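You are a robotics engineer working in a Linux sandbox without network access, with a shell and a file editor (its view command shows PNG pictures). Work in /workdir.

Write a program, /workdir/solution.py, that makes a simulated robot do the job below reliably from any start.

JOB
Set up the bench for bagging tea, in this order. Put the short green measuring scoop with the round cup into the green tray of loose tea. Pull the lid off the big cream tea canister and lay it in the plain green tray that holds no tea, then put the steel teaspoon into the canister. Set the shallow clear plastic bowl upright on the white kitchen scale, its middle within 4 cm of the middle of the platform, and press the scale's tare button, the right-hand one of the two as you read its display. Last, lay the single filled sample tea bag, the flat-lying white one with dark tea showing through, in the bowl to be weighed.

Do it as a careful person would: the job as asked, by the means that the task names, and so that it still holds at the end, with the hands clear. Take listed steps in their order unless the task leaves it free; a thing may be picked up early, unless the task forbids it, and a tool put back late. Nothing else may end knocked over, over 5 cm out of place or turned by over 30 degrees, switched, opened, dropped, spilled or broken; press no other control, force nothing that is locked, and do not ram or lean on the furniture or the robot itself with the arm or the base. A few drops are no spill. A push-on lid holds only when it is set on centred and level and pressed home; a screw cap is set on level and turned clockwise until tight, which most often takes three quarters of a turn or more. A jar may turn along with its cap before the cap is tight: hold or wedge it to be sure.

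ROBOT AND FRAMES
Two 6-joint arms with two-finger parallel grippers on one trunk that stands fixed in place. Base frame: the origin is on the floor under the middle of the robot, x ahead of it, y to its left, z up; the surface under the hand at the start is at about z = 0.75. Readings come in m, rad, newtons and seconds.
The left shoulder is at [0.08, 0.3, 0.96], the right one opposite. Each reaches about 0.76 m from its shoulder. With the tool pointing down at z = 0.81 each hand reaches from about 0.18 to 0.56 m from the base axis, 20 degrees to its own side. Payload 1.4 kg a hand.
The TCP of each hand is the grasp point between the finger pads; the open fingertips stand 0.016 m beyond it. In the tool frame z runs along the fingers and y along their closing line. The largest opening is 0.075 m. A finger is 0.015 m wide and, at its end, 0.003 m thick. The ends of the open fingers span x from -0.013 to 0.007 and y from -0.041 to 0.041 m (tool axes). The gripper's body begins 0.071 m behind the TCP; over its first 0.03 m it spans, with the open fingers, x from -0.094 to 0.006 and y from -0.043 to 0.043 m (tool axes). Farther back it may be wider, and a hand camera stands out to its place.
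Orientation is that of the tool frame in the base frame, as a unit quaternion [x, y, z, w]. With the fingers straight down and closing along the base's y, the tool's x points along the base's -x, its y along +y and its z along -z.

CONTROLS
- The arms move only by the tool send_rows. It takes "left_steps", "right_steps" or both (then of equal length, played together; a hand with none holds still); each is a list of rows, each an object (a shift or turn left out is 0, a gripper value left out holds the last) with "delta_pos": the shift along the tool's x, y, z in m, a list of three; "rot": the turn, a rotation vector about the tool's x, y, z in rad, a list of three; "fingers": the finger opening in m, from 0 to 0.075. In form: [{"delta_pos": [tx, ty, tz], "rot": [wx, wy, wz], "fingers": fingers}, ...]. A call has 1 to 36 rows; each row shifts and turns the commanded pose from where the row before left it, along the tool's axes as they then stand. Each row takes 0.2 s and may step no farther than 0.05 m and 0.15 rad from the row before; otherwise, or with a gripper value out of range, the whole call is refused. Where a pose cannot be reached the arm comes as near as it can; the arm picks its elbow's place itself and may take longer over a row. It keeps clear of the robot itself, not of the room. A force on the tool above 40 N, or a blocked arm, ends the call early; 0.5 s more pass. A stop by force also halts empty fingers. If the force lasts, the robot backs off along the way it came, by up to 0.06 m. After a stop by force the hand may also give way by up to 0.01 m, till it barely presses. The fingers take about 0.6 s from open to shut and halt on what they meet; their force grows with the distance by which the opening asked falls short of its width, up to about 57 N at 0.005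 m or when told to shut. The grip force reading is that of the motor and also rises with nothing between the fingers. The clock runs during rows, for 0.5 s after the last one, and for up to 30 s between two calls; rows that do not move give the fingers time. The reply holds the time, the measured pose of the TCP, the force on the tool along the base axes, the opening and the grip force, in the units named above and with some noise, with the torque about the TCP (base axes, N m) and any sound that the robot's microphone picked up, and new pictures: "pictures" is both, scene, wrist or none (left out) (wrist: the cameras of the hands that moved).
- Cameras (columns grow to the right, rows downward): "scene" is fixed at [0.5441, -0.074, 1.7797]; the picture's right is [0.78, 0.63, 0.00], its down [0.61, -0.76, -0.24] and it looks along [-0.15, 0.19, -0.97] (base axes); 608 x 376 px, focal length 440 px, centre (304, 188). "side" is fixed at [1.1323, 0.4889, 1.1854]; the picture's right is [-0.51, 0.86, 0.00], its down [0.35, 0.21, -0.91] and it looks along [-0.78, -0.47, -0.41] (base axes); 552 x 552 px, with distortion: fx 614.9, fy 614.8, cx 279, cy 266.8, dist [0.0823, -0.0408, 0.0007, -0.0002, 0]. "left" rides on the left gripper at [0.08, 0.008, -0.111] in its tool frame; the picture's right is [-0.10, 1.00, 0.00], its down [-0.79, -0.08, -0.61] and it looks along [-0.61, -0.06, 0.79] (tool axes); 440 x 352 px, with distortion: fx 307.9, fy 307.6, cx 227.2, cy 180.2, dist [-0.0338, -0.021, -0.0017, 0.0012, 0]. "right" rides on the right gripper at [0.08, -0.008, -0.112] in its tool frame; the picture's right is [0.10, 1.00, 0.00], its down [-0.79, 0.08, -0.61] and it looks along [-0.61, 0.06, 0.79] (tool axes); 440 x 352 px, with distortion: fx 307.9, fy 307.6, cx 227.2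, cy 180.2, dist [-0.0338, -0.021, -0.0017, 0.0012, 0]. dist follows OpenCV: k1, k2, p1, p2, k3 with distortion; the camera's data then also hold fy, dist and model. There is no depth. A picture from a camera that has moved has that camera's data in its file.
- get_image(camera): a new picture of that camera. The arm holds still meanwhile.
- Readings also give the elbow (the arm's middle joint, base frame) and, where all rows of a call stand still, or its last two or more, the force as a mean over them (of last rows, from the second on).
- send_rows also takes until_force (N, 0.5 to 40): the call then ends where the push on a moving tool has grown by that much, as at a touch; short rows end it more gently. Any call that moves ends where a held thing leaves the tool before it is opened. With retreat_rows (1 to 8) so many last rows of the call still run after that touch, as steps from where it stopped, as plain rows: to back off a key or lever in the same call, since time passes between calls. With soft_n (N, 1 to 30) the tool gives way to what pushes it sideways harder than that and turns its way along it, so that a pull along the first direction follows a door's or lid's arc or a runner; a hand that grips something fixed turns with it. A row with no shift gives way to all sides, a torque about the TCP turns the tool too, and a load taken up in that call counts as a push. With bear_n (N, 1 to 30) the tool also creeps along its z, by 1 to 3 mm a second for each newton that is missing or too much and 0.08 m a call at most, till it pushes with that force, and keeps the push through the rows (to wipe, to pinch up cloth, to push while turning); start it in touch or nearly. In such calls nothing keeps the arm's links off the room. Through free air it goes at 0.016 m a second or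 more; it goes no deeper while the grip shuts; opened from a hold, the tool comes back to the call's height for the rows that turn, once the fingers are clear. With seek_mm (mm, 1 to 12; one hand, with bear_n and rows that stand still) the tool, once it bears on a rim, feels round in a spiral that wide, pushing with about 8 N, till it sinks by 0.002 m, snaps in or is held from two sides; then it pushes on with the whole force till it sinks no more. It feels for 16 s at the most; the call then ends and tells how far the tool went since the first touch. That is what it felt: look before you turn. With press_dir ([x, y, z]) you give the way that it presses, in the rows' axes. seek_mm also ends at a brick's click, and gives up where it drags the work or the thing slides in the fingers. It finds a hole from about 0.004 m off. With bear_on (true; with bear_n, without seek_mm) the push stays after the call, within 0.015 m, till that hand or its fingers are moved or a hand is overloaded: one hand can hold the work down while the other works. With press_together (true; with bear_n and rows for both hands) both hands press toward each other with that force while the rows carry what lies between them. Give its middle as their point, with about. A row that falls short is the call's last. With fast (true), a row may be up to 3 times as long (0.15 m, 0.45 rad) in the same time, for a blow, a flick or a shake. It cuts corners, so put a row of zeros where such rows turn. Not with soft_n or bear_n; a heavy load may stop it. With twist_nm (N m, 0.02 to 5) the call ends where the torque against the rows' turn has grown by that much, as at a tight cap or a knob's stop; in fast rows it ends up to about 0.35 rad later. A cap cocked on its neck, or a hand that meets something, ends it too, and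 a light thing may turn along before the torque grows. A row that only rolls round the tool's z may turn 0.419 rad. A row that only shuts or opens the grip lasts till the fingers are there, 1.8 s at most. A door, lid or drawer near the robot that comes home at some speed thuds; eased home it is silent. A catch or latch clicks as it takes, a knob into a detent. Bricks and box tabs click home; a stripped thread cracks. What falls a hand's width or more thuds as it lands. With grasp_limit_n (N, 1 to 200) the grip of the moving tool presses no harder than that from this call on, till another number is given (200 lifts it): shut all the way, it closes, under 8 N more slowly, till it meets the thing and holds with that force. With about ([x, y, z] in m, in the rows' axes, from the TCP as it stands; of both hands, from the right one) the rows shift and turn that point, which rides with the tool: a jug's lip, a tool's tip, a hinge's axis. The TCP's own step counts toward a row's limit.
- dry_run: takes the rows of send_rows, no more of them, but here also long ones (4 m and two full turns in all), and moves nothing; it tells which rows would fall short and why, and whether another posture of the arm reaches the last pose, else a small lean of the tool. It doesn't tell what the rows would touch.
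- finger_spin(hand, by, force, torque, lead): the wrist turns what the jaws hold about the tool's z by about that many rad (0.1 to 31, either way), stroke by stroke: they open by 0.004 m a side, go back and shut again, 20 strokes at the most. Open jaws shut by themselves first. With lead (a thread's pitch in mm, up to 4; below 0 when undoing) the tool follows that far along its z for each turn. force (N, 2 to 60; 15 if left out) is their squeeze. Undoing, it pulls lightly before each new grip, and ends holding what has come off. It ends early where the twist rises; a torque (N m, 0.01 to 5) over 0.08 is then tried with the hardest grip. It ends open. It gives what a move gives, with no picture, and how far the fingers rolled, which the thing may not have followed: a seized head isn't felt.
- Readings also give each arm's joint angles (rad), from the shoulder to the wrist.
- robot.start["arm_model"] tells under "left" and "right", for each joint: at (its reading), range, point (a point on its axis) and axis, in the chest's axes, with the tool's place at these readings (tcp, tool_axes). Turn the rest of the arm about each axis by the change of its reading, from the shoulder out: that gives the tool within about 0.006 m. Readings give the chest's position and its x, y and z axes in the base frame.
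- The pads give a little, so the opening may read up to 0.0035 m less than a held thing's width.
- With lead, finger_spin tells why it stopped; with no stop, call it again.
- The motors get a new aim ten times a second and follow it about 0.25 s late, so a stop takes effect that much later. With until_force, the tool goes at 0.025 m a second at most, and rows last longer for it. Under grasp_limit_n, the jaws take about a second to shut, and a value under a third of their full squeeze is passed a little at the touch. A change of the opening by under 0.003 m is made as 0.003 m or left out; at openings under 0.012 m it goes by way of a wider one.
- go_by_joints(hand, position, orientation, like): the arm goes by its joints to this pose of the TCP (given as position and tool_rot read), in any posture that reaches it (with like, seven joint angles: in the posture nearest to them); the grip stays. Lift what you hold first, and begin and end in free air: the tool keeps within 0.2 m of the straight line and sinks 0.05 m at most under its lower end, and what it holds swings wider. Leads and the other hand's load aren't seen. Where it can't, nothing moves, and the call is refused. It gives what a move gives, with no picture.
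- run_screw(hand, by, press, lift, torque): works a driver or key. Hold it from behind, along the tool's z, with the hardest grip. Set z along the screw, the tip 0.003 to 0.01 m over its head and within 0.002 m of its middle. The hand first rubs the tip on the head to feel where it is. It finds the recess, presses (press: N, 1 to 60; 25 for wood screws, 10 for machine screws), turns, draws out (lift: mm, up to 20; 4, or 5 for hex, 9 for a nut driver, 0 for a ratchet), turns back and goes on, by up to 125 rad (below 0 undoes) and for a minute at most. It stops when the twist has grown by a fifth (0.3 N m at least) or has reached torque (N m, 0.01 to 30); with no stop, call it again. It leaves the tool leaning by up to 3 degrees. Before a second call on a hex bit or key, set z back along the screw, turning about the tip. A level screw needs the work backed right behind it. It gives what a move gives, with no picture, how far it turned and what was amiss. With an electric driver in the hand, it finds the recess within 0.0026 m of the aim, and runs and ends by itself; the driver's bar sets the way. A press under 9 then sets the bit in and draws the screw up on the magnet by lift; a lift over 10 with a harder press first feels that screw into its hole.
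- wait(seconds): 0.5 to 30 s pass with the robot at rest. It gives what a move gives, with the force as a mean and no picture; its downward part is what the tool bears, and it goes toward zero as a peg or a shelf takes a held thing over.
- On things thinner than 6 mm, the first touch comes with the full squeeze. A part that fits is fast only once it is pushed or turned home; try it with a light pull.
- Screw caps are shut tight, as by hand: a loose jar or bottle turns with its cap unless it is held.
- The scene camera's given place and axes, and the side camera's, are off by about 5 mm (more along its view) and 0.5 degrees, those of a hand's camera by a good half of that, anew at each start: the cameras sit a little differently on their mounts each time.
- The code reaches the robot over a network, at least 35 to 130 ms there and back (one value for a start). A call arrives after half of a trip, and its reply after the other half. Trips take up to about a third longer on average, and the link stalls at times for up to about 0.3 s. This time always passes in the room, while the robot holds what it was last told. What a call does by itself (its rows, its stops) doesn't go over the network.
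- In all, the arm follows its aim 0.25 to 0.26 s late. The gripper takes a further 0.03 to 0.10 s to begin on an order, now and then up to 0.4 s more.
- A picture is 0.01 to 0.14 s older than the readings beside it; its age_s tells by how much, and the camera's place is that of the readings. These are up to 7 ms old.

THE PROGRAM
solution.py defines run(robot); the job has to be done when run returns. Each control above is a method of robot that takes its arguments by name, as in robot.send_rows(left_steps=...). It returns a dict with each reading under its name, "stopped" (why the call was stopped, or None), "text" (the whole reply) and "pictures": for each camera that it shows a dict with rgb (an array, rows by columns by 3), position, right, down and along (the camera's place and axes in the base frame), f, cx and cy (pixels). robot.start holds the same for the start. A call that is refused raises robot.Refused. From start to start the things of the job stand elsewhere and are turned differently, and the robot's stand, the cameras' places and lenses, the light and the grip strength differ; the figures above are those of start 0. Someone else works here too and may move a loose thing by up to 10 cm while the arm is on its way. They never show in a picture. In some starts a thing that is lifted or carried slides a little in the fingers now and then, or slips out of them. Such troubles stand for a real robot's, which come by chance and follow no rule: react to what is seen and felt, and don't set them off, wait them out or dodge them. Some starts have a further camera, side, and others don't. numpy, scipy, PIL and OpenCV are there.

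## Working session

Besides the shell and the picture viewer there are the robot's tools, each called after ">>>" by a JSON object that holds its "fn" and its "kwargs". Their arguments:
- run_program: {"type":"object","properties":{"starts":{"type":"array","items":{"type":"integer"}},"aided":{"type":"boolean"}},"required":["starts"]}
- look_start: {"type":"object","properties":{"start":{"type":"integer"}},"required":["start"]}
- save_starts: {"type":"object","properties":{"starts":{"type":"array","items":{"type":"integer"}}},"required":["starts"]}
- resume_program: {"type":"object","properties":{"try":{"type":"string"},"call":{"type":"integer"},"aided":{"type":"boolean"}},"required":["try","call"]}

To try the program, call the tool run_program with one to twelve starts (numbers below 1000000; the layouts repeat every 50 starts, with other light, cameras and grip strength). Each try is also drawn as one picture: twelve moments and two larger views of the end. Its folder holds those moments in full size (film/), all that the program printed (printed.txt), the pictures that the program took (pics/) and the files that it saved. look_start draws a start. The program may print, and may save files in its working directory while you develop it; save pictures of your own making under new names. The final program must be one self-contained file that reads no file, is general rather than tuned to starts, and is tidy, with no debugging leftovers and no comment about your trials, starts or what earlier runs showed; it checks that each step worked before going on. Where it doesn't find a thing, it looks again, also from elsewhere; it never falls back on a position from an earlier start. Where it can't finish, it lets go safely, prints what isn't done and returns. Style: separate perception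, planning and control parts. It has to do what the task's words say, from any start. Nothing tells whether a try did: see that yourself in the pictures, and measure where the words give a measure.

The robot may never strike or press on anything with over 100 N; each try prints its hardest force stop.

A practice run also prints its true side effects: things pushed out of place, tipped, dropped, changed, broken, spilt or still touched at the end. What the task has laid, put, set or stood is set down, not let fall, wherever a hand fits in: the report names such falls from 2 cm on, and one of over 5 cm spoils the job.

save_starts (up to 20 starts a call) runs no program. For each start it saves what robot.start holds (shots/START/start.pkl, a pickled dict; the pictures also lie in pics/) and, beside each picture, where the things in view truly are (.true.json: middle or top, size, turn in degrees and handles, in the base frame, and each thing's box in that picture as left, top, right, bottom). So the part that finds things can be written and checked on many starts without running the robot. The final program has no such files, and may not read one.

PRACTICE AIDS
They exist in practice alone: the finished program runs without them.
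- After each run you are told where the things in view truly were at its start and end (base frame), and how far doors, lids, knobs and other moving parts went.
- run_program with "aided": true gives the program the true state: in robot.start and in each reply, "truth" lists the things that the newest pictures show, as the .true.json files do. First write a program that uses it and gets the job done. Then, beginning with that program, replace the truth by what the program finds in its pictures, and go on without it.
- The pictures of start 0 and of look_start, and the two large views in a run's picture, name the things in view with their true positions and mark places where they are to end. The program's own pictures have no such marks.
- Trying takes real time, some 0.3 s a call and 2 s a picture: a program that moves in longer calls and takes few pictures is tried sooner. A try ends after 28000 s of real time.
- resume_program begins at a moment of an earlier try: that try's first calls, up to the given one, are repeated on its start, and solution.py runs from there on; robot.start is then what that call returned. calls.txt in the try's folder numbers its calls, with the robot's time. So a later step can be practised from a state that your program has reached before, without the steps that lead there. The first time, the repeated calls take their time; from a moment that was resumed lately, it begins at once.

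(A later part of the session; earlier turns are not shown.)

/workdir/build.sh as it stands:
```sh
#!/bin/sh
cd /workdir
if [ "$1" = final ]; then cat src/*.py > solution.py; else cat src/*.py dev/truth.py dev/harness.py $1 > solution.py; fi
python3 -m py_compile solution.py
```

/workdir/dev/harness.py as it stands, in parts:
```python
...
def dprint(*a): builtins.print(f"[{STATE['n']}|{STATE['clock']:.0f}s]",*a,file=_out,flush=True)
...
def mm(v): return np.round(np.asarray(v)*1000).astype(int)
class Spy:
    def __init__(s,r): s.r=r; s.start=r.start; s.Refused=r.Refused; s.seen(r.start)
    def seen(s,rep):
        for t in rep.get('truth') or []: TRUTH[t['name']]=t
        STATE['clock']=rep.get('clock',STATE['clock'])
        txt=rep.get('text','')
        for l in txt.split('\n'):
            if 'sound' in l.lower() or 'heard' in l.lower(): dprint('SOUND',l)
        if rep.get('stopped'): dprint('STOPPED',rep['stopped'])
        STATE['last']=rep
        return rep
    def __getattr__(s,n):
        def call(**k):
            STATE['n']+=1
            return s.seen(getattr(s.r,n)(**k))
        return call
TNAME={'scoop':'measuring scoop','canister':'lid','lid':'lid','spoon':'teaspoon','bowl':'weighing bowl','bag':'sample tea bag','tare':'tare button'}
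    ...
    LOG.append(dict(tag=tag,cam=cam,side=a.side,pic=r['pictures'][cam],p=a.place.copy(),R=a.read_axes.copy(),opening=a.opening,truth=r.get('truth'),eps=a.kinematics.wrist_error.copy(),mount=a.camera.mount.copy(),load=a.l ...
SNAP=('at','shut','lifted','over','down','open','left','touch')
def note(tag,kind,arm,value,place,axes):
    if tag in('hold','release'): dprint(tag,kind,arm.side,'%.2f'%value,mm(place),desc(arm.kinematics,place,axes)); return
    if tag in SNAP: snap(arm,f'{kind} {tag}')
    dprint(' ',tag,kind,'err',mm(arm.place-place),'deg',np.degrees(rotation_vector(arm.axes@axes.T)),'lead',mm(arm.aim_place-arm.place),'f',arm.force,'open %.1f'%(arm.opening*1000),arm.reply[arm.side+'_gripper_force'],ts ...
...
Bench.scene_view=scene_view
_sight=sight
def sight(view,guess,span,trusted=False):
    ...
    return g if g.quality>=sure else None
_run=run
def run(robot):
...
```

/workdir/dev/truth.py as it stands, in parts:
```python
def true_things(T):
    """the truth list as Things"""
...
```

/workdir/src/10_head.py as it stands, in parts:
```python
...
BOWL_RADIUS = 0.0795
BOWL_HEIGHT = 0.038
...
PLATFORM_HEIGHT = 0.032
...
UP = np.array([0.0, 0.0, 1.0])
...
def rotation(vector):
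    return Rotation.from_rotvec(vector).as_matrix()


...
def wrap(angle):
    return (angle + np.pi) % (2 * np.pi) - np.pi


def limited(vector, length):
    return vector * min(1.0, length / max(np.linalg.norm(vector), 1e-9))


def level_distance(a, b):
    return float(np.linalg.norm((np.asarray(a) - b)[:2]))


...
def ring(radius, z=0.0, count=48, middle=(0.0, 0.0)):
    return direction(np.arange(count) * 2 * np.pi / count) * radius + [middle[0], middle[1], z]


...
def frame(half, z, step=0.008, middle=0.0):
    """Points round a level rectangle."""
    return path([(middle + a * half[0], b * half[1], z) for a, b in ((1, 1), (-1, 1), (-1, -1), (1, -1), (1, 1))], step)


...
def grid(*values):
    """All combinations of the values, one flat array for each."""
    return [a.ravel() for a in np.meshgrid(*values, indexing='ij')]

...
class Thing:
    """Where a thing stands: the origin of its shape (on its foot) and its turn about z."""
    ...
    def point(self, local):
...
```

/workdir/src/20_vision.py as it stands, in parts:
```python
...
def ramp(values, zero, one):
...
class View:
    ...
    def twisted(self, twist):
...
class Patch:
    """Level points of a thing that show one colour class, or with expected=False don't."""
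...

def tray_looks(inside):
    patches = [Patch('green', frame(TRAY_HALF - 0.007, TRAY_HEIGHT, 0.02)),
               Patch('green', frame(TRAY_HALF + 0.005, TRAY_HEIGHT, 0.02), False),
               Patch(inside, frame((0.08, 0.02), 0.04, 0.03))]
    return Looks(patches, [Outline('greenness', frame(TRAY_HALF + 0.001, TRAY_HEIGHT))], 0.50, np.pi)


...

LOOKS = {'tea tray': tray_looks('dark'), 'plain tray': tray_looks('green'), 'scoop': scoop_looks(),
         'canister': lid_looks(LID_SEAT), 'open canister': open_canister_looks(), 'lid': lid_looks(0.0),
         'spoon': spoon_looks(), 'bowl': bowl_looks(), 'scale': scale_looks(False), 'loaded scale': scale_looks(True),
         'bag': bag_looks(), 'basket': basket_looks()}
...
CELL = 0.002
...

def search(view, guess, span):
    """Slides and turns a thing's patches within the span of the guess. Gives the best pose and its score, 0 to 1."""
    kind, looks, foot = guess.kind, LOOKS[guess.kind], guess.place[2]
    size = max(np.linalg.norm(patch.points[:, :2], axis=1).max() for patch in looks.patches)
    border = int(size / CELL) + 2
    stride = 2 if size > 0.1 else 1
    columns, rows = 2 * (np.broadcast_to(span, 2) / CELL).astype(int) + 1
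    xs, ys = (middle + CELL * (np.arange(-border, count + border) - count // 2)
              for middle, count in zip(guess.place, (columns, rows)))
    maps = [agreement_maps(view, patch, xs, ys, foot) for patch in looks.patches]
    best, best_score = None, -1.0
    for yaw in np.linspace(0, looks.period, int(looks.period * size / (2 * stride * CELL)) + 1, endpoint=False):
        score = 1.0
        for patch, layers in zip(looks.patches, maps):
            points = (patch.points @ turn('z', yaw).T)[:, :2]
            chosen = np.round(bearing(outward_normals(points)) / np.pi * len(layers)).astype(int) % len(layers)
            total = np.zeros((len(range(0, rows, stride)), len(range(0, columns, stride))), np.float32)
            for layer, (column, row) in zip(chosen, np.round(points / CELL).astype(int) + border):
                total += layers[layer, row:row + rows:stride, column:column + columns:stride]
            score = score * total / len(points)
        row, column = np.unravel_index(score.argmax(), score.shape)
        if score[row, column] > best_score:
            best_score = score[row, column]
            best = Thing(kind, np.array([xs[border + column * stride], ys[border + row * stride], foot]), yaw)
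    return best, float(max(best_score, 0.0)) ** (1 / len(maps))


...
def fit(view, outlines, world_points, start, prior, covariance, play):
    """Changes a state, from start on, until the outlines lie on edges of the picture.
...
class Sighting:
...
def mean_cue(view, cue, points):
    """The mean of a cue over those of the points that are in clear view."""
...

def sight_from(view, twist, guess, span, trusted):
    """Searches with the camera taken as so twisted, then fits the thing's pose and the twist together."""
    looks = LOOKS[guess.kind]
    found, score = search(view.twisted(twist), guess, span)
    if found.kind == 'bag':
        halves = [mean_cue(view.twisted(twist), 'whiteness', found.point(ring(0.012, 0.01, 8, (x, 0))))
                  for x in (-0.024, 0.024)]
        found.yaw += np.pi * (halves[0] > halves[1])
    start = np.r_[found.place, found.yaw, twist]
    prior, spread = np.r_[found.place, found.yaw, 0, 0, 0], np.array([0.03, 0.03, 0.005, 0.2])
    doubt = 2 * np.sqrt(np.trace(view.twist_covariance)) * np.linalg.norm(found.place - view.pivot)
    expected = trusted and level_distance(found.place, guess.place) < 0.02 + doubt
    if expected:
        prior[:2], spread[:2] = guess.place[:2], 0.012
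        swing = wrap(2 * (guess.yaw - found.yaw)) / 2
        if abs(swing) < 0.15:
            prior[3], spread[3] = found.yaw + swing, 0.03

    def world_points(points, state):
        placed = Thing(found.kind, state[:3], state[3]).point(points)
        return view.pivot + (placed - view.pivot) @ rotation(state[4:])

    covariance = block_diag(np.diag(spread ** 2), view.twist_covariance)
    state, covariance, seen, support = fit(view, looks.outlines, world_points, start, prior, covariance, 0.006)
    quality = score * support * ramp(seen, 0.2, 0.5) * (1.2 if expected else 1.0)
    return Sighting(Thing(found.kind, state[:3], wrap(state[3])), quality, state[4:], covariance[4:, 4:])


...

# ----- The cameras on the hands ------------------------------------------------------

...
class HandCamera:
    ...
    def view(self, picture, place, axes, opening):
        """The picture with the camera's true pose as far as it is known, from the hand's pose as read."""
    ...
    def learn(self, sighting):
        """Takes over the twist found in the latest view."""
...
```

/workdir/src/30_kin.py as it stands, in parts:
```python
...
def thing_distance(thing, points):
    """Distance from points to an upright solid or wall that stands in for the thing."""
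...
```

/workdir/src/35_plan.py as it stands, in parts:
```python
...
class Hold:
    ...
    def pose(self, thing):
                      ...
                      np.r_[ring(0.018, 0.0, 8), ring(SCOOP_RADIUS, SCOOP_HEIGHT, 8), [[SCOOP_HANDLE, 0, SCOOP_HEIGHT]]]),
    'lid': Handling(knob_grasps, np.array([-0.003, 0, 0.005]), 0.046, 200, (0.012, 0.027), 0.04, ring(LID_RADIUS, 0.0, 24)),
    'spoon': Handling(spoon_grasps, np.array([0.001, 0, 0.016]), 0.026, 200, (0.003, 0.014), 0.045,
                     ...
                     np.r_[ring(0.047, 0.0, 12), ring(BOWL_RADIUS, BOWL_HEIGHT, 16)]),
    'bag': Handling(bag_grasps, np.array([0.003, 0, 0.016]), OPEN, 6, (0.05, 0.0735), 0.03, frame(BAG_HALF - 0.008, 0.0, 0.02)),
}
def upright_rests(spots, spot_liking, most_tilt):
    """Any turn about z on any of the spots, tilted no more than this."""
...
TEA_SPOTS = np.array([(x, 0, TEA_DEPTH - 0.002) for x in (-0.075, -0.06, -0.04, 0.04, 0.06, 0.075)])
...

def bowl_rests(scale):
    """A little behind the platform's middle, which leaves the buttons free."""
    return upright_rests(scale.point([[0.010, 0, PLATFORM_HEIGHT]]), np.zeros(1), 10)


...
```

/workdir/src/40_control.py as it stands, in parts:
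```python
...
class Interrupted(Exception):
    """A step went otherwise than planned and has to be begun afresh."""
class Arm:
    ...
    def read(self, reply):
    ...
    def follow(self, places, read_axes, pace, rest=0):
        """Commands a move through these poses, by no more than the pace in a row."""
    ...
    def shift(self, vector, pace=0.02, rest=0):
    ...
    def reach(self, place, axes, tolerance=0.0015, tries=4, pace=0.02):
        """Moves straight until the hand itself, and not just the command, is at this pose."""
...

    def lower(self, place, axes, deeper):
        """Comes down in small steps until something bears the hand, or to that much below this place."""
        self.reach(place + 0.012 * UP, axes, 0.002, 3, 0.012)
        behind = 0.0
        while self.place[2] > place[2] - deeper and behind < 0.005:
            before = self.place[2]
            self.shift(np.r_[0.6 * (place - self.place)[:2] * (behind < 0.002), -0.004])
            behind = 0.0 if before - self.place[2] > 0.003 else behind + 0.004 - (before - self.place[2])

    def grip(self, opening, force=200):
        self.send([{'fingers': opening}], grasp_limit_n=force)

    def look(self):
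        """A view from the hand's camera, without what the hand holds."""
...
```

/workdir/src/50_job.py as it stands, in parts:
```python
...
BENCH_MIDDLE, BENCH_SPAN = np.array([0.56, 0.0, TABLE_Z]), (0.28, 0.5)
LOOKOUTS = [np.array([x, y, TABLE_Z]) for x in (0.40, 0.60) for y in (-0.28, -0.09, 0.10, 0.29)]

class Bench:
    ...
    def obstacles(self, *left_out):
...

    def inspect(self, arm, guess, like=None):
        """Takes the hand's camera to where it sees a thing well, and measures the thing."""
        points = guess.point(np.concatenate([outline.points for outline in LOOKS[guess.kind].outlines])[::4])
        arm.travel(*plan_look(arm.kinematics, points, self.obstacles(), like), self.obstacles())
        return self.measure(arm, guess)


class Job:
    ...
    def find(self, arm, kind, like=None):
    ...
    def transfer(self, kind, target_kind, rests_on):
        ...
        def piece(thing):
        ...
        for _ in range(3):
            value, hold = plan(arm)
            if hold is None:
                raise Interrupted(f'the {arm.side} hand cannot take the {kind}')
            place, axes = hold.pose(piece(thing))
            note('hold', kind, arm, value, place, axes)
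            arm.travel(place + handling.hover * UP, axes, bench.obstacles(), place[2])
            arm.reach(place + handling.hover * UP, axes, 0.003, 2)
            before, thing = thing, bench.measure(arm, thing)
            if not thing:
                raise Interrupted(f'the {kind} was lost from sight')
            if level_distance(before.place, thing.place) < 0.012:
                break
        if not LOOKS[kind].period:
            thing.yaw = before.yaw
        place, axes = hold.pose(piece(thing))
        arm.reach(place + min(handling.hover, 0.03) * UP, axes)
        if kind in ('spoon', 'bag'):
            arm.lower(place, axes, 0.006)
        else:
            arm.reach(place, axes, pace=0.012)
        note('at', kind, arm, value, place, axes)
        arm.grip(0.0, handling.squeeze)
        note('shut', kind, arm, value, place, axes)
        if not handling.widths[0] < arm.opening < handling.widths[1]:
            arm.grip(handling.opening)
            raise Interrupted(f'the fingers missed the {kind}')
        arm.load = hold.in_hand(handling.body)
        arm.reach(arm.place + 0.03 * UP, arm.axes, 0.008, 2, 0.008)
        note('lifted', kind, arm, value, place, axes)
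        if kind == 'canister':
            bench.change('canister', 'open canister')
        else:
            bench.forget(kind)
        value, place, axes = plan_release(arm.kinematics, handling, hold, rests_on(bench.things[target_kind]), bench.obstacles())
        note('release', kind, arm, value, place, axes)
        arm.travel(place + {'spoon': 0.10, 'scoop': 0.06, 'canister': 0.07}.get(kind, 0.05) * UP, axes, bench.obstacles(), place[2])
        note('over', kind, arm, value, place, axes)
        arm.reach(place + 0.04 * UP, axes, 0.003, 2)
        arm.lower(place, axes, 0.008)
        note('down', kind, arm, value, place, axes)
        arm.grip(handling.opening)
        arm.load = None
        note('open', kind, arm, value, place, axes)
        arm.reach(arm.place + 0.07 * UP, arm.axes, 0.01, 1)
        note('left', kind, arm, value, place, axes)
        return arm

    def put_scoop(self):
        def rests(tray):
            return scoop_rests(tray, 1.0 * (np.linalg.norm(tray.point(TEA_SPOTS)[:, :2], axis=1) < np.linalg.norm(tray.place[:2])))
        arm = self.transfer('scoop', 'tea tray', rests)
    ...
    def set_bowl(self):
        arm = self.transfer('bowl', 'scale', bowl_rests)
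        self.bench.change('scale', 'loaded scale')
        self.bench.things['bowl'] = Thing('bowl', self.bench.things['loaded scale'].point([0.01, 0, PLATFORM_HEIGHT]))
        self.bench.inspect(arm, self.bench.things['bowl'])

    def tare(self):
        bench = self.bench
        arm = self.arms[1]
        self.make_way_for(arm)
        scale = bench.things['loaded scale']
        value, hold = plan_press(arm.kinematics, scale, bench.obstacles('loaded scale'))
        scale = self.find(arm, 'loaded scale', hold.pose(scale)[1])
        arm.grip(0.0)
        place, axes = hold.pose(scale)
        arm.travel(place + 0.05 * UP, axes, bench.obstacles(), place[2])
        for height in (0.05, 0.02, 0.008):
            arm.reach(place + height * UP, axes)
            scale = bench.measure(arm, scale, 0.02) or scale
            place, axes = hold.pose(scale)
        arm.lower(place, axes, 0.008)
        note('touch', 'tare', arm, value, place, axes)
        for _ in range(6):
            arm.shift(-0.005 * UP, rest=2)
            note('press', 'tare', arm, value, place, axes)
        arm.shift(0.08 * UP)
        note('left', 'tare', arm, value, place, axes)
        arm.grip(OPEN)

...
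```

View /workdir/view/a.png

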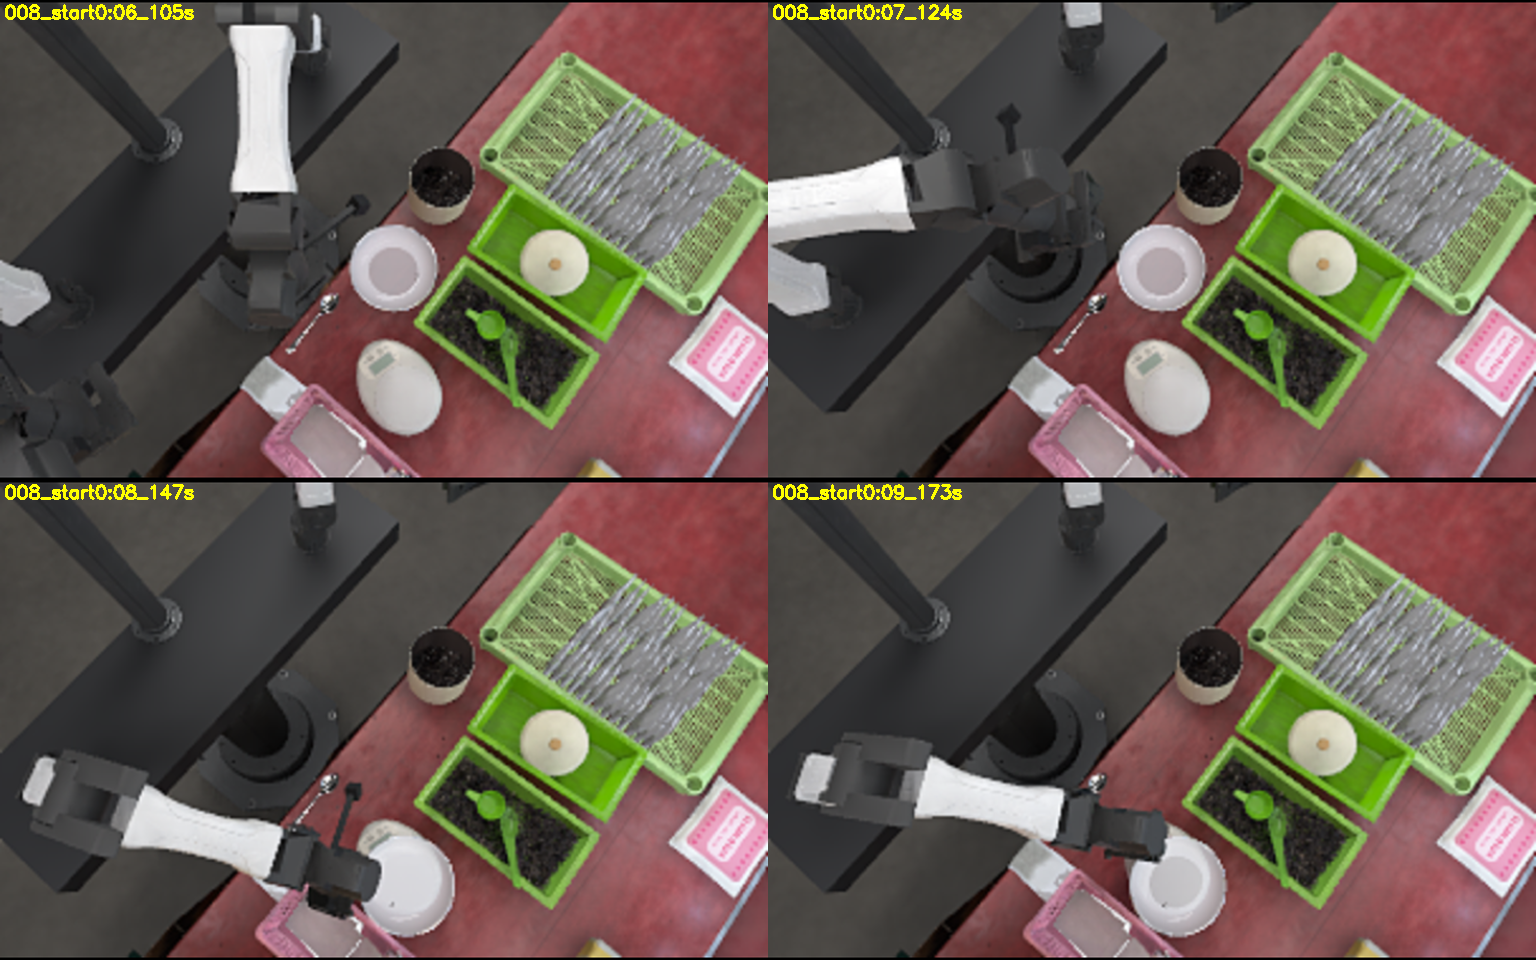

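```bash
cd /workdir && python3 - <<'EOF'
import re
def sub(p,a,b):
    s=open(p).read(); assert a in s,(p,a); open(p,'w').write(s.replace(a,b,1))
V='src/20_vision.py'
sub(V,"def tray_looks(inside):","def tray_looks(with_tea):")
sub(V,"Patch(inside, frame((0.08, 0.02), 0.04, 0.03))]","Patch('dark', frame((0.08, 0.02), 0.04, 0.03), with_tea)]")
sub(V,"tray_looks('dark'), 'plain tray': tray_looks('green')","tray_looks(True), 'plain tray': tray_looks(False)")
sub(V,'''def search(view, guess, span):
    """Slides and turns a thing's patches within the span of the guess. Gives the best pose and its score, 0 to 1."""''',
'''def search(view, guess, span, yaws=None):
    """Slides and turns a thing's patches within the span of the guess. Gives the best pose and its score, 0 to 1."""''')
sub(V,'''    for yaw in np.linspace(0, looks.period, int(looks.period * size / (2 * stride * CELL)) + 1, endpoint=False):
''','''    if yaws is None:
        yaws = np.linspace(0, looks.period, int(looks.period * size / (2 * stride * CELL)) + 1, endpoint=False)
    for yaw in yaws:
''')
s=open(V).read()
a=s.index('def sight_from'); b=s.index('# ----- The cameras on the hands')
s=s[:a]+'''def measure(view, found, twist, expected=None):
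    """Fits a thing's pose and the camera's twist together; an expected pose helps to tell them apart.

    Gives the sighting, its quality being the share of the visible outlines that lie on edges, and the share visible.
    """
    prior, spread = np.r_[found.place, found.yaw, 0, 0, 0], np.array([0.03, 0.03, 0.005, 0.2])
    if expected:
        prior[:2], spread[:2] = expected.place[:2], 0.012
        swing = wrap(2 * (expected.yaw - found.yaw)) / 2
        if abs(swing) < 0.15:
            prior[3], spread[3] = found.yaw + swing, 0.03

    def world_points(points, state):
        placed = Thing(found.kind, state[:3], state[3]).point(points)
        return view.pivot + (placed - view.pivot) @ rotation(state[4:])

    start, covariance = np.r_[found.place, found.yaw, twist], block_diag(np.diag(spread ** 2), view.twist_covariance)
    state, covariance, seen, support = fit(view, LOOKS[found.kind].outlines, world_points, start, prior, covariance, 0.006)
    return Sighting(Thing(found.kind, state[:3], wrap(state[3])), support, state[4:], covariance[4:, 4:]), seen


def sight_from(view, twist, guess, span, trusted):
    """Searches and measures with the camera taken as so twisted."""
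    found, score = search(view.twisted(twist), guess, span)
    if found.kind == 'bag':
        halves = [mean_cue(view.twisted(twist), 'whiteness', found.point(ring(0.012, 0.01, 8, (x, 0))))
                  for x in (-0.024, 0.024)]
        found.yaw += np.pi * (halves[0] > halves[1])
    doubt = 2 * np.sqrt(np.trace(view.twist_covariance)) * np.linalg.norm(found.place - view.pivot)
    expected = trusted and level_distance(found.place, guess.place) < 0.02 + doubt
    sighting, seen = measure(view, found, twist, guess if expected else None)
    sighting.quality *= score * ramp(seen, 0.2, 0.5) * (1.2 if expected else 1.0)
    return sighting


def sight(view, guess, span, trusted=False):
    """Looks for a thing within the span of the guess; a trusted guess helps to tell the camera's twist."""
    twists = [np.zeros(3)]
    if np.trace(view.twist_covariance) > np.radians(3) ** 2:
        twists = [np.radians([x, y, 0]) for x in (-3.5, 0, 3.5) for y in (-3.5, 0, 3.5)]
    best = max((sight_from(view, twist, guess, span, trusted) for twist in twists), key=lambda s: s.quality)
    return best if best.quality >= LOOKS[guess.kind].sure else None


def confirm(view, thing):
    """Measures a thing again, from a view that may show only a part of it, if it is still where it was."""
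    found, score = search(view, thing, 0.016, thing.yaw + np.radians([-4, 0, 4]))
    sighting, seen = measure(view, found, np.zeros(3), thing)
    sighting.quality *= ramp(score, 0.45, 0.6) * ramp(seen, 0.1, 0.25)
    return sighting if sighting.quality >= 0.6 else None


'''+s[b:]
open(V,'w').write(s)

C='src/40_control.py'
s=open(C).read()
a=s.index('    def lower('); b=s.index('    def grip(')
s=s[:a]+'''    def lower(self, place, axes, deeper=0.0):
        """Comes down from above this place until something bears the hand, or to that much below the place."""
        self.reach(place + 0.028 * UP, axes, 0.002, 3)
        self.shift(-0.016 * UP, 0.008)
        trail = self.place[2] - self.aim_place[2]
        while self.place[2] > place[2] - deeper + 0.001:
            press = self.place[2] - self.aim_place[2] - trail
            if press > 0.006:
                self.shift(0.7 * press * UP)
                break
            sideways = limited((place - self.place)[:2], 0.004) * 0.7 * (press < 0.003)
            self.shift(np.r_[sideways, -np.clip(self.place[2] - place[2] + deeper, 0.002, 0.004)])

    def rise(self, height, pace=0.012):
        """Goes straight up by about this much."""
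        place, axes = self.place, self.axes
        self.follow([place + 0.02 * UP], [self.read_axes], min(pace, 0.007))
        self.reach(place + height * UP, axes, 0.012, 2, pace)

'''+s[b:]
open(C,'w').write(s)

P='src/35_plan.py'
sub(P,"np.array([-0.003, 0, 0.005]), 0.046","np.array([-0.002, 0, 0.009]), 0.046")
sub(P,'''def bowl_rests(scale):
    """A little behind the platform's middle, which leaves the buttons free."""
    return upright_rests(scale.point([[0.010, 0, PLATFORM_HEIGHT]]), np.zeros(1), 10)''','''def bowl_rests(scale, neighbours):
    """Near the platform's middle, where it leaves the buttons free and touches none of the neighbours."""
    offsets = np.c_[(*grid([0.002, 0.008], np.arange(-0.02, 0.021, 0.004), [PLATFORM_HEIGHT]),)]
    spots = scale.point(offsets)
    rims = spots[:, None] + ring(BOWL_RADIUS, BOWL_HEIGHT - 0.012)
    gaps = np.min([np.full(len(spots), 0.015)] + [thing_distance(thing, rims).min(1) for thing in neighbours], 0)
    best = np.argmax(gaps - 0.3 * np.linalg.norm(offsets[:, :2] - [0.008, 0], axis=1))
    return upright_rests(spots[[best]], np.zeros(1), 10)''')

J='src/50_job.py'
sub(J,'''    def inspect(self''','''    def confirm(self, arm, thing):
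        sighting = confirm(arm.look(), thing)
        if sighting:
            arm.camera.learn(sighting)
            self.things[thing.kind] = sighting.thing
        return sighting and sighting.thing

    def inspect(self''')
sub(J,'''            before, thing = thing, bench.measure(arm, thing)
            if not thing:
                raise Interrupted(f'the {kind} was lost from sight')
            if level_distance(before.place, thing.place) < 0.012:
                break
        if not LOOKS[kind].period:
            thing.yaw = before.yaw
        place, axes = hold.pose(piece(thing))
        arm.reach(place + min(handling.hover, 0.03) * UP, axes)
        if kind in ('spoon', 'bag'):
            arm.lower(place, axes, 0.006)
        else:
            arm.reach(place, axes, pace=0.012)
''','''            thing = bench.confirm(arm, thing)
            if thing:
                break
            thing = self.find(arm, kind, axes)
        else:
            raise Interrupted(f'the {kind} was lost from sight')
        place, axes = hold.pose(piece(thing))
        arm.lower(place, axes, 0.008 if kind in ('spoon', 'bag') else 0.0)
''')
sub(J,'''        arm.grip(0.0, handling.squeeze)
''','''        arm.grip(BAG_SHUT if kind == 'bag' else 0.0, handling.squeeze)
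''')
sub(J,"if not handling.widths[0] < arm.opening < handling.widths[1]:","if kind != 'bag' and not handling.widths[0] < arm.opening < handling.widths[1]:")
sub(J,"arm.reach(arm.place + 0.03 * UP, arm.axes, 0.008, 2, 0.008)","arm.rise(0.03)")
sub(J,"        arm.reach(place + 0.04 * UP, axes, 0.003, 2)\n","")
sub(J,"arm.reach(arm.place + 0.07 * UP, arm.axes, 0.01, 1)","arm.rise(0.06)")
sub(J,"arm = self.transfer('bowl', 'scale', bowl_rests)","arm = self.transfer('bowl', 'scale', lambda scale: bowl_rests(scale, self.bench.obstacles('scale', 'bowl')))")
sub(J,"LOOKOUTS =","BAG_SHUT = 0.04\nLOOKOUTS =")
sub(J,'''        for height in (0.05, 0.02, 0.008):
            arm.reach(place + height * UP, axes)
            scale = bench.measure(arm, scale, 0.02) or scale
            place, axes = hold.pose(scale)
        arm.lower(place, axes, 0.008)
''','''        for height in (0.05, 0.028):
            arm.reach(place + height * UP, axes)
            scale = bench.confirm(arm, scale) or scale
            place, axes = hold.pose(scale)
        arm.lower(place, axes, 0.002)
''')
sub(J,'''            note('press', 'tare', arm, value, place, axes)
''','''            note('press', 'tare', arm, value, place, axes)
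            if 'click' in arm.reply['text']:
                break
''')
sub(J,"np.linalg.norm(tray.point(TEA_SPOTS)[:, :2], axis=1) < np.linalg.norm(tray.place[:2])","np.linalg.norm(tray.point(TEA_SPOTS)[:, :2], axis=1) < np.linalg.norm(tray.place[:2]) - 0.05")
sub('src/35_plan.py',"OPEN, 6, (0.05, 0.0735)","OPEN, 200, (0.05, 0.0735)")

H='dev/harness.py'
s=open(H).read()
a=s.index('_sight=sight'); b=s.index('_run=run')
s=s[:a]+'''def report(g,guess,span,trusted,sure,t0,how):
    try: W=true_things(TRUTH)
    except Exception: W={}
    L=LOOKS[guess.kind]
    t=W.get({'open canister':'canister','loaded scale':'scale'}.get(guess.kind,guess.kind)); a=STATE.get('arm')
    LOG[-1].setdefault('sights',[]).append((guess.kind,guess.place,guess.yaw,span,trusted,g.thing.place.copy(),g.thing.yaw,g.twist,g.quality))
    LOG[-1]['tag']=f'{how} {guess.kind} {g.quality:.2f}' if a else 'scene'
    dprint(f"   {how}#{len(LOG)-1} {a.side[0] if a else 'S'} {guess.kind} q{g.quality:.2f}{'' if g.quality>=sure else ' FAIL'}",mm(g.thing.place),'yaw%.0f'%np.degrees(g.thing.yaw),
           *(('err',mm(g.thing.place-t.place),'%.0f'%np.degrees(wrap(2*(g.thing.yaw-t.yaw))/2) if L.period else '') if t else ()),*(('tw',np.degrees(g.twist)) if a else ()))
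_measure=measure; SEEN=[]
def measure(*a,**k):
    r=_measure(*a,**k); SEEN.append(r[0]); return r
_sight=sight
def sight(view,guess,span,trusted=False):
    SEEN.clear(); r=_sight(view,guess,span,trusted)
    report(max(SEEN,key=lambda s:s.quality),guess,span,trusted,LOOKS[guess.kind].sure,0,'see'); return r
_confirm=confirm
def confirm(view,thing):
    SEEN.clear(); r=_confirm(view,thing)
    report(SEEN[-1],thing,0.016,True,0 if r else 9,0,'conf'); return r
'''+s[b:]
s=s.replace("        for t in rep.get('truth') or []: TRUTH[t['name']]=t\n","""        for t in rep.get('truth') or []:
            n=t['name']; c=np.array(t.get('centre',t.get('top'))); TRUTH[n]=t
            if n in WATCH:
                if n in LASTPOS and np.linalg.norm(c-LASTPOS[n])>0.006 and n!=TNAME.get(STATE.get('held')):
                    dprint('MOVED',n,mm(LASTPOS[n]),'->',mm(c),'tilt',t.get('tilt'),'hands',*(mm(rep[k+'_position']) for k in('left','right') if k+'_position' in rep)); LASTPOS[n]=c
                elif n not in LASTPOS or n==TNAME.get(STATE.get('held')): LASTPOS[n]=c
""")
s=s.replace("class Spy:","WATCH=('measuring scoop','tea tray','stock canister','spare tray','teaspoon','weighing bowl','scale platform','sample tea bag','lid','pink basket'); LASTPOS={}\nclass Spy:")
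s=s.replace("    if tag in SNAP: snap","    if tag=='at': STATE['held']=kind\n    if tag=='left': STATE['held']=None\n    if tag in SNAP: snap")
s=s.replace("SNAP=('at','shut','lifted','over','down','open','left','touch')","SNAP=('at','lifted','over','down','left','touch')")
open(H,'w').write(s)
EOF
./build.sh
```

```text
(no output)
```

>>> {"fn": "run_program", "kwargs": {"starts": [0,1,3,5], "aided": true}}

```text
start 0: the program ran to its end; ended at 268 s after 243 calls; force stops 0; side effects: none; picture: runs/009_start0/film.png
truly, at the start (base frame, m): measuring scoop middle [0.635, 0.278, 0.767], turned -123.0 degrees; tea tray middle [0.652, 0.12, 0.78], turned -88.0 degrees; stock canister middle [0.402, 0.269, 0.8], turned 165.0 degrees; spare tray top [0.641, 0.286, 0.754], turned -87.0 degrees; teaspoon middle [0.367, -0.069, 0.757], turned 89.0 degrees; weighing bowl middle [0.42, 0.1, 0.769], turned -90.0 degrees; scale platform top [0.579, -0.064, 0.782], turned -90.0 degrees; tare button middle [0.489, -0.051, 0.772], slid to -0.0 (shut 0.0, open 0.002); sample tea bag middle [0.39, -0.2, 0.757], turned -90.0 degrees; lid middle [0.402, 0.269, 0.858], turned 165.0 degrees; empty tea bag middle [0.517, -0.208, 0.754]; empty tea bag middle [0.527, -0.206, 0.758]; empty tea bag middle [0.526, -0.202, 0.756]; empty tea bag middle [0.537, -0.216, 0.757]; pink basket middle [0.597, -0.212, 0.786], turned -91.0 degrees; empty tea bag middle [0.616, -0.215, 0.797]
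truly, at the end (base frame, m): measuring scoop middle [0.583, 0.123, 0.783], turned -171.0 degrees; tea tray middle [0.652, 0.12, 0.78], turned -89.0 degrees; stock canister middle [0.402, 0.269, 0.8], turned 165.0 degrees; spare tray top [0.641, 0.286, 0.754], turned -87.0 degrees; teaspoon middle [0.424, 0.286, 0.814], turned -141.0 degrees; weighing bowl middle [0.601, -0.066, 0.801], turned -108.0 degrees; scale platform top [0.579, -0.064, 0.782], turned -90.0 degrees; tare button middle [0.489, -0.051, 0.772], slid to -0.0 (shut 0.0, open 0.002); sample tea bag middle [0.605, -0.072, 0.794]; filled tea bag middle [0.56, 0.5, 0.825], turned -89.0 degrees; filled tea bag middle [0.553, 0.423, 0.825], turned -89.0 degrees; empty tea bag middle [0.517, -0.208, 0.754]; empty tea bag middle [0.527, -0.207, 0.758]; empty tea bag middle [0.526, -0.202, 0.756]; filled tea bag middle [0.567, 0.574, 0.826], turned -89.0 degrees; filled tea bag middle [0.577, 0.499, 0.826], turned -91.0 degrees
truly, parts that move: tare button slides from 0 (shut) to 2 (open) mm: -0 at the start, -0 to 1.5 on the way, -0 at the end; power button slides from 0 (shut) to 2 (open) mm: -0 at the start, -0 to -0 on the way, -0 at the end

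start 1: the program ran to its end; ended at 285 s after 271 calls; force stops 0; side effects: none; picture: runs/009_start1/film.png
truly, at the start (base frame, m): measuring scoop middle [0.685, 0.278, 0.767], turned -123.0 degrees; tea tray middle [0.702, 0.12, 0.78], turned -88.0 degrees; stock canister middle [0.47, 0.27, 0.8], turned -90.0 degrees; spare tray top [0.691, 0.286, 0.754], turned -87.0 degrees; teaspoon middle [0.427, -0.067, 0.757], turned 74.0 degrees; weighing bowl middle [0.47, 0.1, 0.769], turned -90.0 degrees; scale platform top [0.629, -0.064, 0.782], turned -90.0 degrees; tare button middle [0.539, -0.051, 0.772], slid to -0.0 (shut 0.0, open 0.002); sample tea bag middle [0.44, -0.2, 0.757], turned -90.0 degrees; lid middle [0.47, 0.27, 0.858], turned -90.0 degrees; empty tea bag middle [0.567, -0.208, 0.754]; empty tea bag middle [0.577, -0.206, 0.758]; empty tea bag middle [0.576, -0.202, 0.756]; empty tea bag middle [0.584, -0.212, 0.756]; empty tea bag middle [0.587, -0.216, 0.757]; filled tea bag middle [0.603, 0.423, 0.825], turned -89.0 degrees
truly, at the end (base frame, m): measuring scoop middle [0.616, 0.117, 0.787], turned 171.0 degrees; tea tray middle [0.702, 0.12, 0.78], turned -89.0 degrees; stock canister middle [0.47, 0.27, 0.8], turned -90.0 degrees; spare tray top [0.691, 0.286, 0.754], turned -87.0 degrees; teaspoon middle [0.439, -0.069, 0.757], turned 82.0 degrees; weighing bowl middle [0.644, -0.05, 0.801], turned -108.0 degrees; scale platform top [0.629, -0.064, 0.782], turned -90.0 degrees; tare button middle [0.54, -0.051, 0.772], slid to -0.0 (shut 0.0, open 0.002); sample tea bag middle [0.649, -0.054, 0.793]; filled tea bag middle [0.61, 0.5, 0.825], turned -89.0 degrees; filled tea bag middle [0.603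, 0.423, 0.825], turned -89.0 degrees; empty tea bag middle [0.567, -0.208, 0.754]; filled tea bag middle [0.617, 0.574, 0.826], turned -89.0 degrees; empty tea bag middle [0.576, -0.213, 0.755]; empty tea bag middle [0.577, -0.206, 0.758]; empty tea bag middle [0.576, -0.202, 0.756]
truly, parts that move: tare button slides from 0 (shut) to 2 (open) mm: -0 at the start, -0 to 1.5 on the way, -0 at the end; power button slides from 0 (shut) to 2 (open) mm: -0 at the start, -0 to -0 on the way, -0 at the end
the fingers missed the spoon
the spoon was lost from sight

start 3: the program ran to its end; ended at 237 s after 216 calls; force stops 0; side effects: sample bag is still touched; picture: runs/009_start3/film.png
truly, at the start (base frame, m): measuring scoop middle [0.585, 0.228, 0.767], turned -123.0 degrees; tea tray middle [0.602, 0.07, 0.78], turned -88.0 degrees; stock canister middle [0.345, 0.241, 0.8], turned 88.0 degrees; spare tray top [0.591, 0.236, 0.754], turned -87.0 degrees; teaspoon middle [0.35, -0.1, 0.757], turned 0.0 degrees; weighing bowl middle [0.37, 0.05, 0.769], turned -90.0 degrees; scale platform top [0.529, -0.114, 0.782], turned -90.0 degrees; tare button middle [0.439, -0.101, 0.772], slid to -0.0 (shut 0.0, open 0.002); sample tea bag middle [0.34, -0.25, 0.757], turned -90.0 degrees; lid middle [0.345, 0.241, 0.858], turned 88.0 degrees; filled tea bag middle [0.503, 0.373, 0.825], turned -89.0 degrees; empty tea bag middle [0.467, -0.258, 0.754]; empty tea bag middle [0.477, -0.256, 0.758]; empty tea bag middle [0.476, -0.252, 0.756]; empty tea bag middle [0.487, -0.266, 0.757]; empty tea bag middle [0.484, -0.262, 0.756]
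truly, at the end (base frame, m): measuring scoop middle [0.536, 0.081, 0.78], turned -144.0 degrees; tea tray middle [0.599, 0.074, 0.78], turned -90.0 degrees; stock canister middle [0.345, 0.242, 0.8], turned 88.0 degrees; spare tray top [0.587, 0.252, 0.754], turned -90.0 degrees; teaspoon middle [0.347, 0.224, 0.811], turned 61.0 degrees; weighing bowl middle [0.538, -0.095, 0.801], turned -174.0 degrees; scale platform top [0.529, -0.114, 0.782], turned -90.0 degrees; tare button middle [0.439, -0.101, 0.772], slid to -0.0 (shut 0.0, open 0.002); sample tea bag middle [0.263, -0.344, 1.0]; filled tea bag middle [0.51, 0.45, 0.825], turned -89.0 degrees; empty tea bag middle [0.477, -0.256, 0.758]; empty tea bag middle [0.467, -0.259, 0.748]; filled tea bag middle [0.517, 0.525, 0.826], turned -90.0 degrees; empty tea bag middle [0.476, -0.252, 0.756]; filled tea bag middle [0.503, 0.374, 0.825], turned -89.0 degrees; empty tea bag middle [0.484, -0.262, 0.756]
truly, parts that move: tare button slides from 0 (shut) to 2 (open) mm: -0 at the start, -0 to 1.3 on the way, -0 at the end; power button slides from 0 (shut) to 2 (open) mm: -0 at the start, -0 to -0 on the way, -0 at the end
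the right arm was stopped: stopped in row 1 (right hand): the held thing left the tool; the commanded pose is now the measured one
the bowl was not found

start 5: the program ran to its end; ended at 264 s after 243 calls; force stops 0; side effects: none; picture: runs/009_start5/film.png
truly, at the start (base frame, m): measuring scoop middle [0.685, 0.178, 0.767], turned -123.0 degrees; tea tray middle [0.702, 0.02, 0.78], turned -88.0 degrees; stock canister middle [0.468, 0.158, 0.8], turned -179.0 degrees; spare tray top [0.691, 0.186, 0.754], turned -87.0 degrees; teaspoon middle [0.437, -0.16, 0.757], turned 63.0 degrees; weighing bowl middle [0.47, 0.0, 0.769], turned -90.0 degrees; scale platform top [0.629, -0.164, 0.782], turned -90.0 degrees; tare button middle [0.539, -0.151, 0.772], slid to -0.0 (shut 0.0, open 0.002); sample tea bag middle [0.44, -0.3, 0.757], turned -90.0 degrees; lid middle [0.468, 0.158, 0.858], turned -179.0 degrees; empty tea bag middle [0.567, -0.308, 0.754]; empty tea bag middle [0.576, -0.302, 0.756]; empty tea bag middle [0.577, -0.306, 0.758]; filled tea bag middle [0.603, 0.323, 0.825], turned -89.0 degrees; empty tea bag middle [0.587, -0.316, 0.757]; filled tea bag middle [0.623, 0.324, 0.825], turned -90.0 degrees
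truly, at the end (base frame, m): measuring scoop middle [0.616, 0.017, 0.784], turned -158.0 degrees; tea tray middle [0.699, 0.021, 0.78], turned -89.0 degrees; stock canister middle [0.467, 0.158, 0.8], turned -179.0 degrees; spare tray top [0.693, 0.178, 0.754], turned -88.0 degrees; teaspoon middle [0.474, 0.132, 0.815], turned 108.0 degrees; weighing bowl middle [0.643, -0.154, 0.801], turned -103.0 degrees; scale platform top [0.629, -0.164, 0.782], turned -90.0 degrees; tare button middle [0.54, -0.151, 0.772], slid to -0.0 (shut 0.0, open 0.002); sample tea bag middle [0.649, -0.15, 0.794]; empty tea bag middle [0.567, -0.309, 0.75]; empty tea bag middle [0.577, -0.306, 0.758]; empty tea bag middle [0.576, -0.302, 0.756]; empty tea bag middle [0.587, -0.316, 0.757]; power button middle [0.545, -0.131, 0.772], slid to -0.0 (shut 0.0, open 0.002); filled tea bag middle [0.617, 0.474, 0.826], turned -89.0 degrees
truly, parts that move: tare button slides from 0 (shut) to 2 (open) mm: -0 at the start, -0 to 1.5 on the way, -0 at the end; power button slides from 0 (shut) to 2 (open) mm: -0 at the start, -0 to -0 on the way, -0 at the end
```

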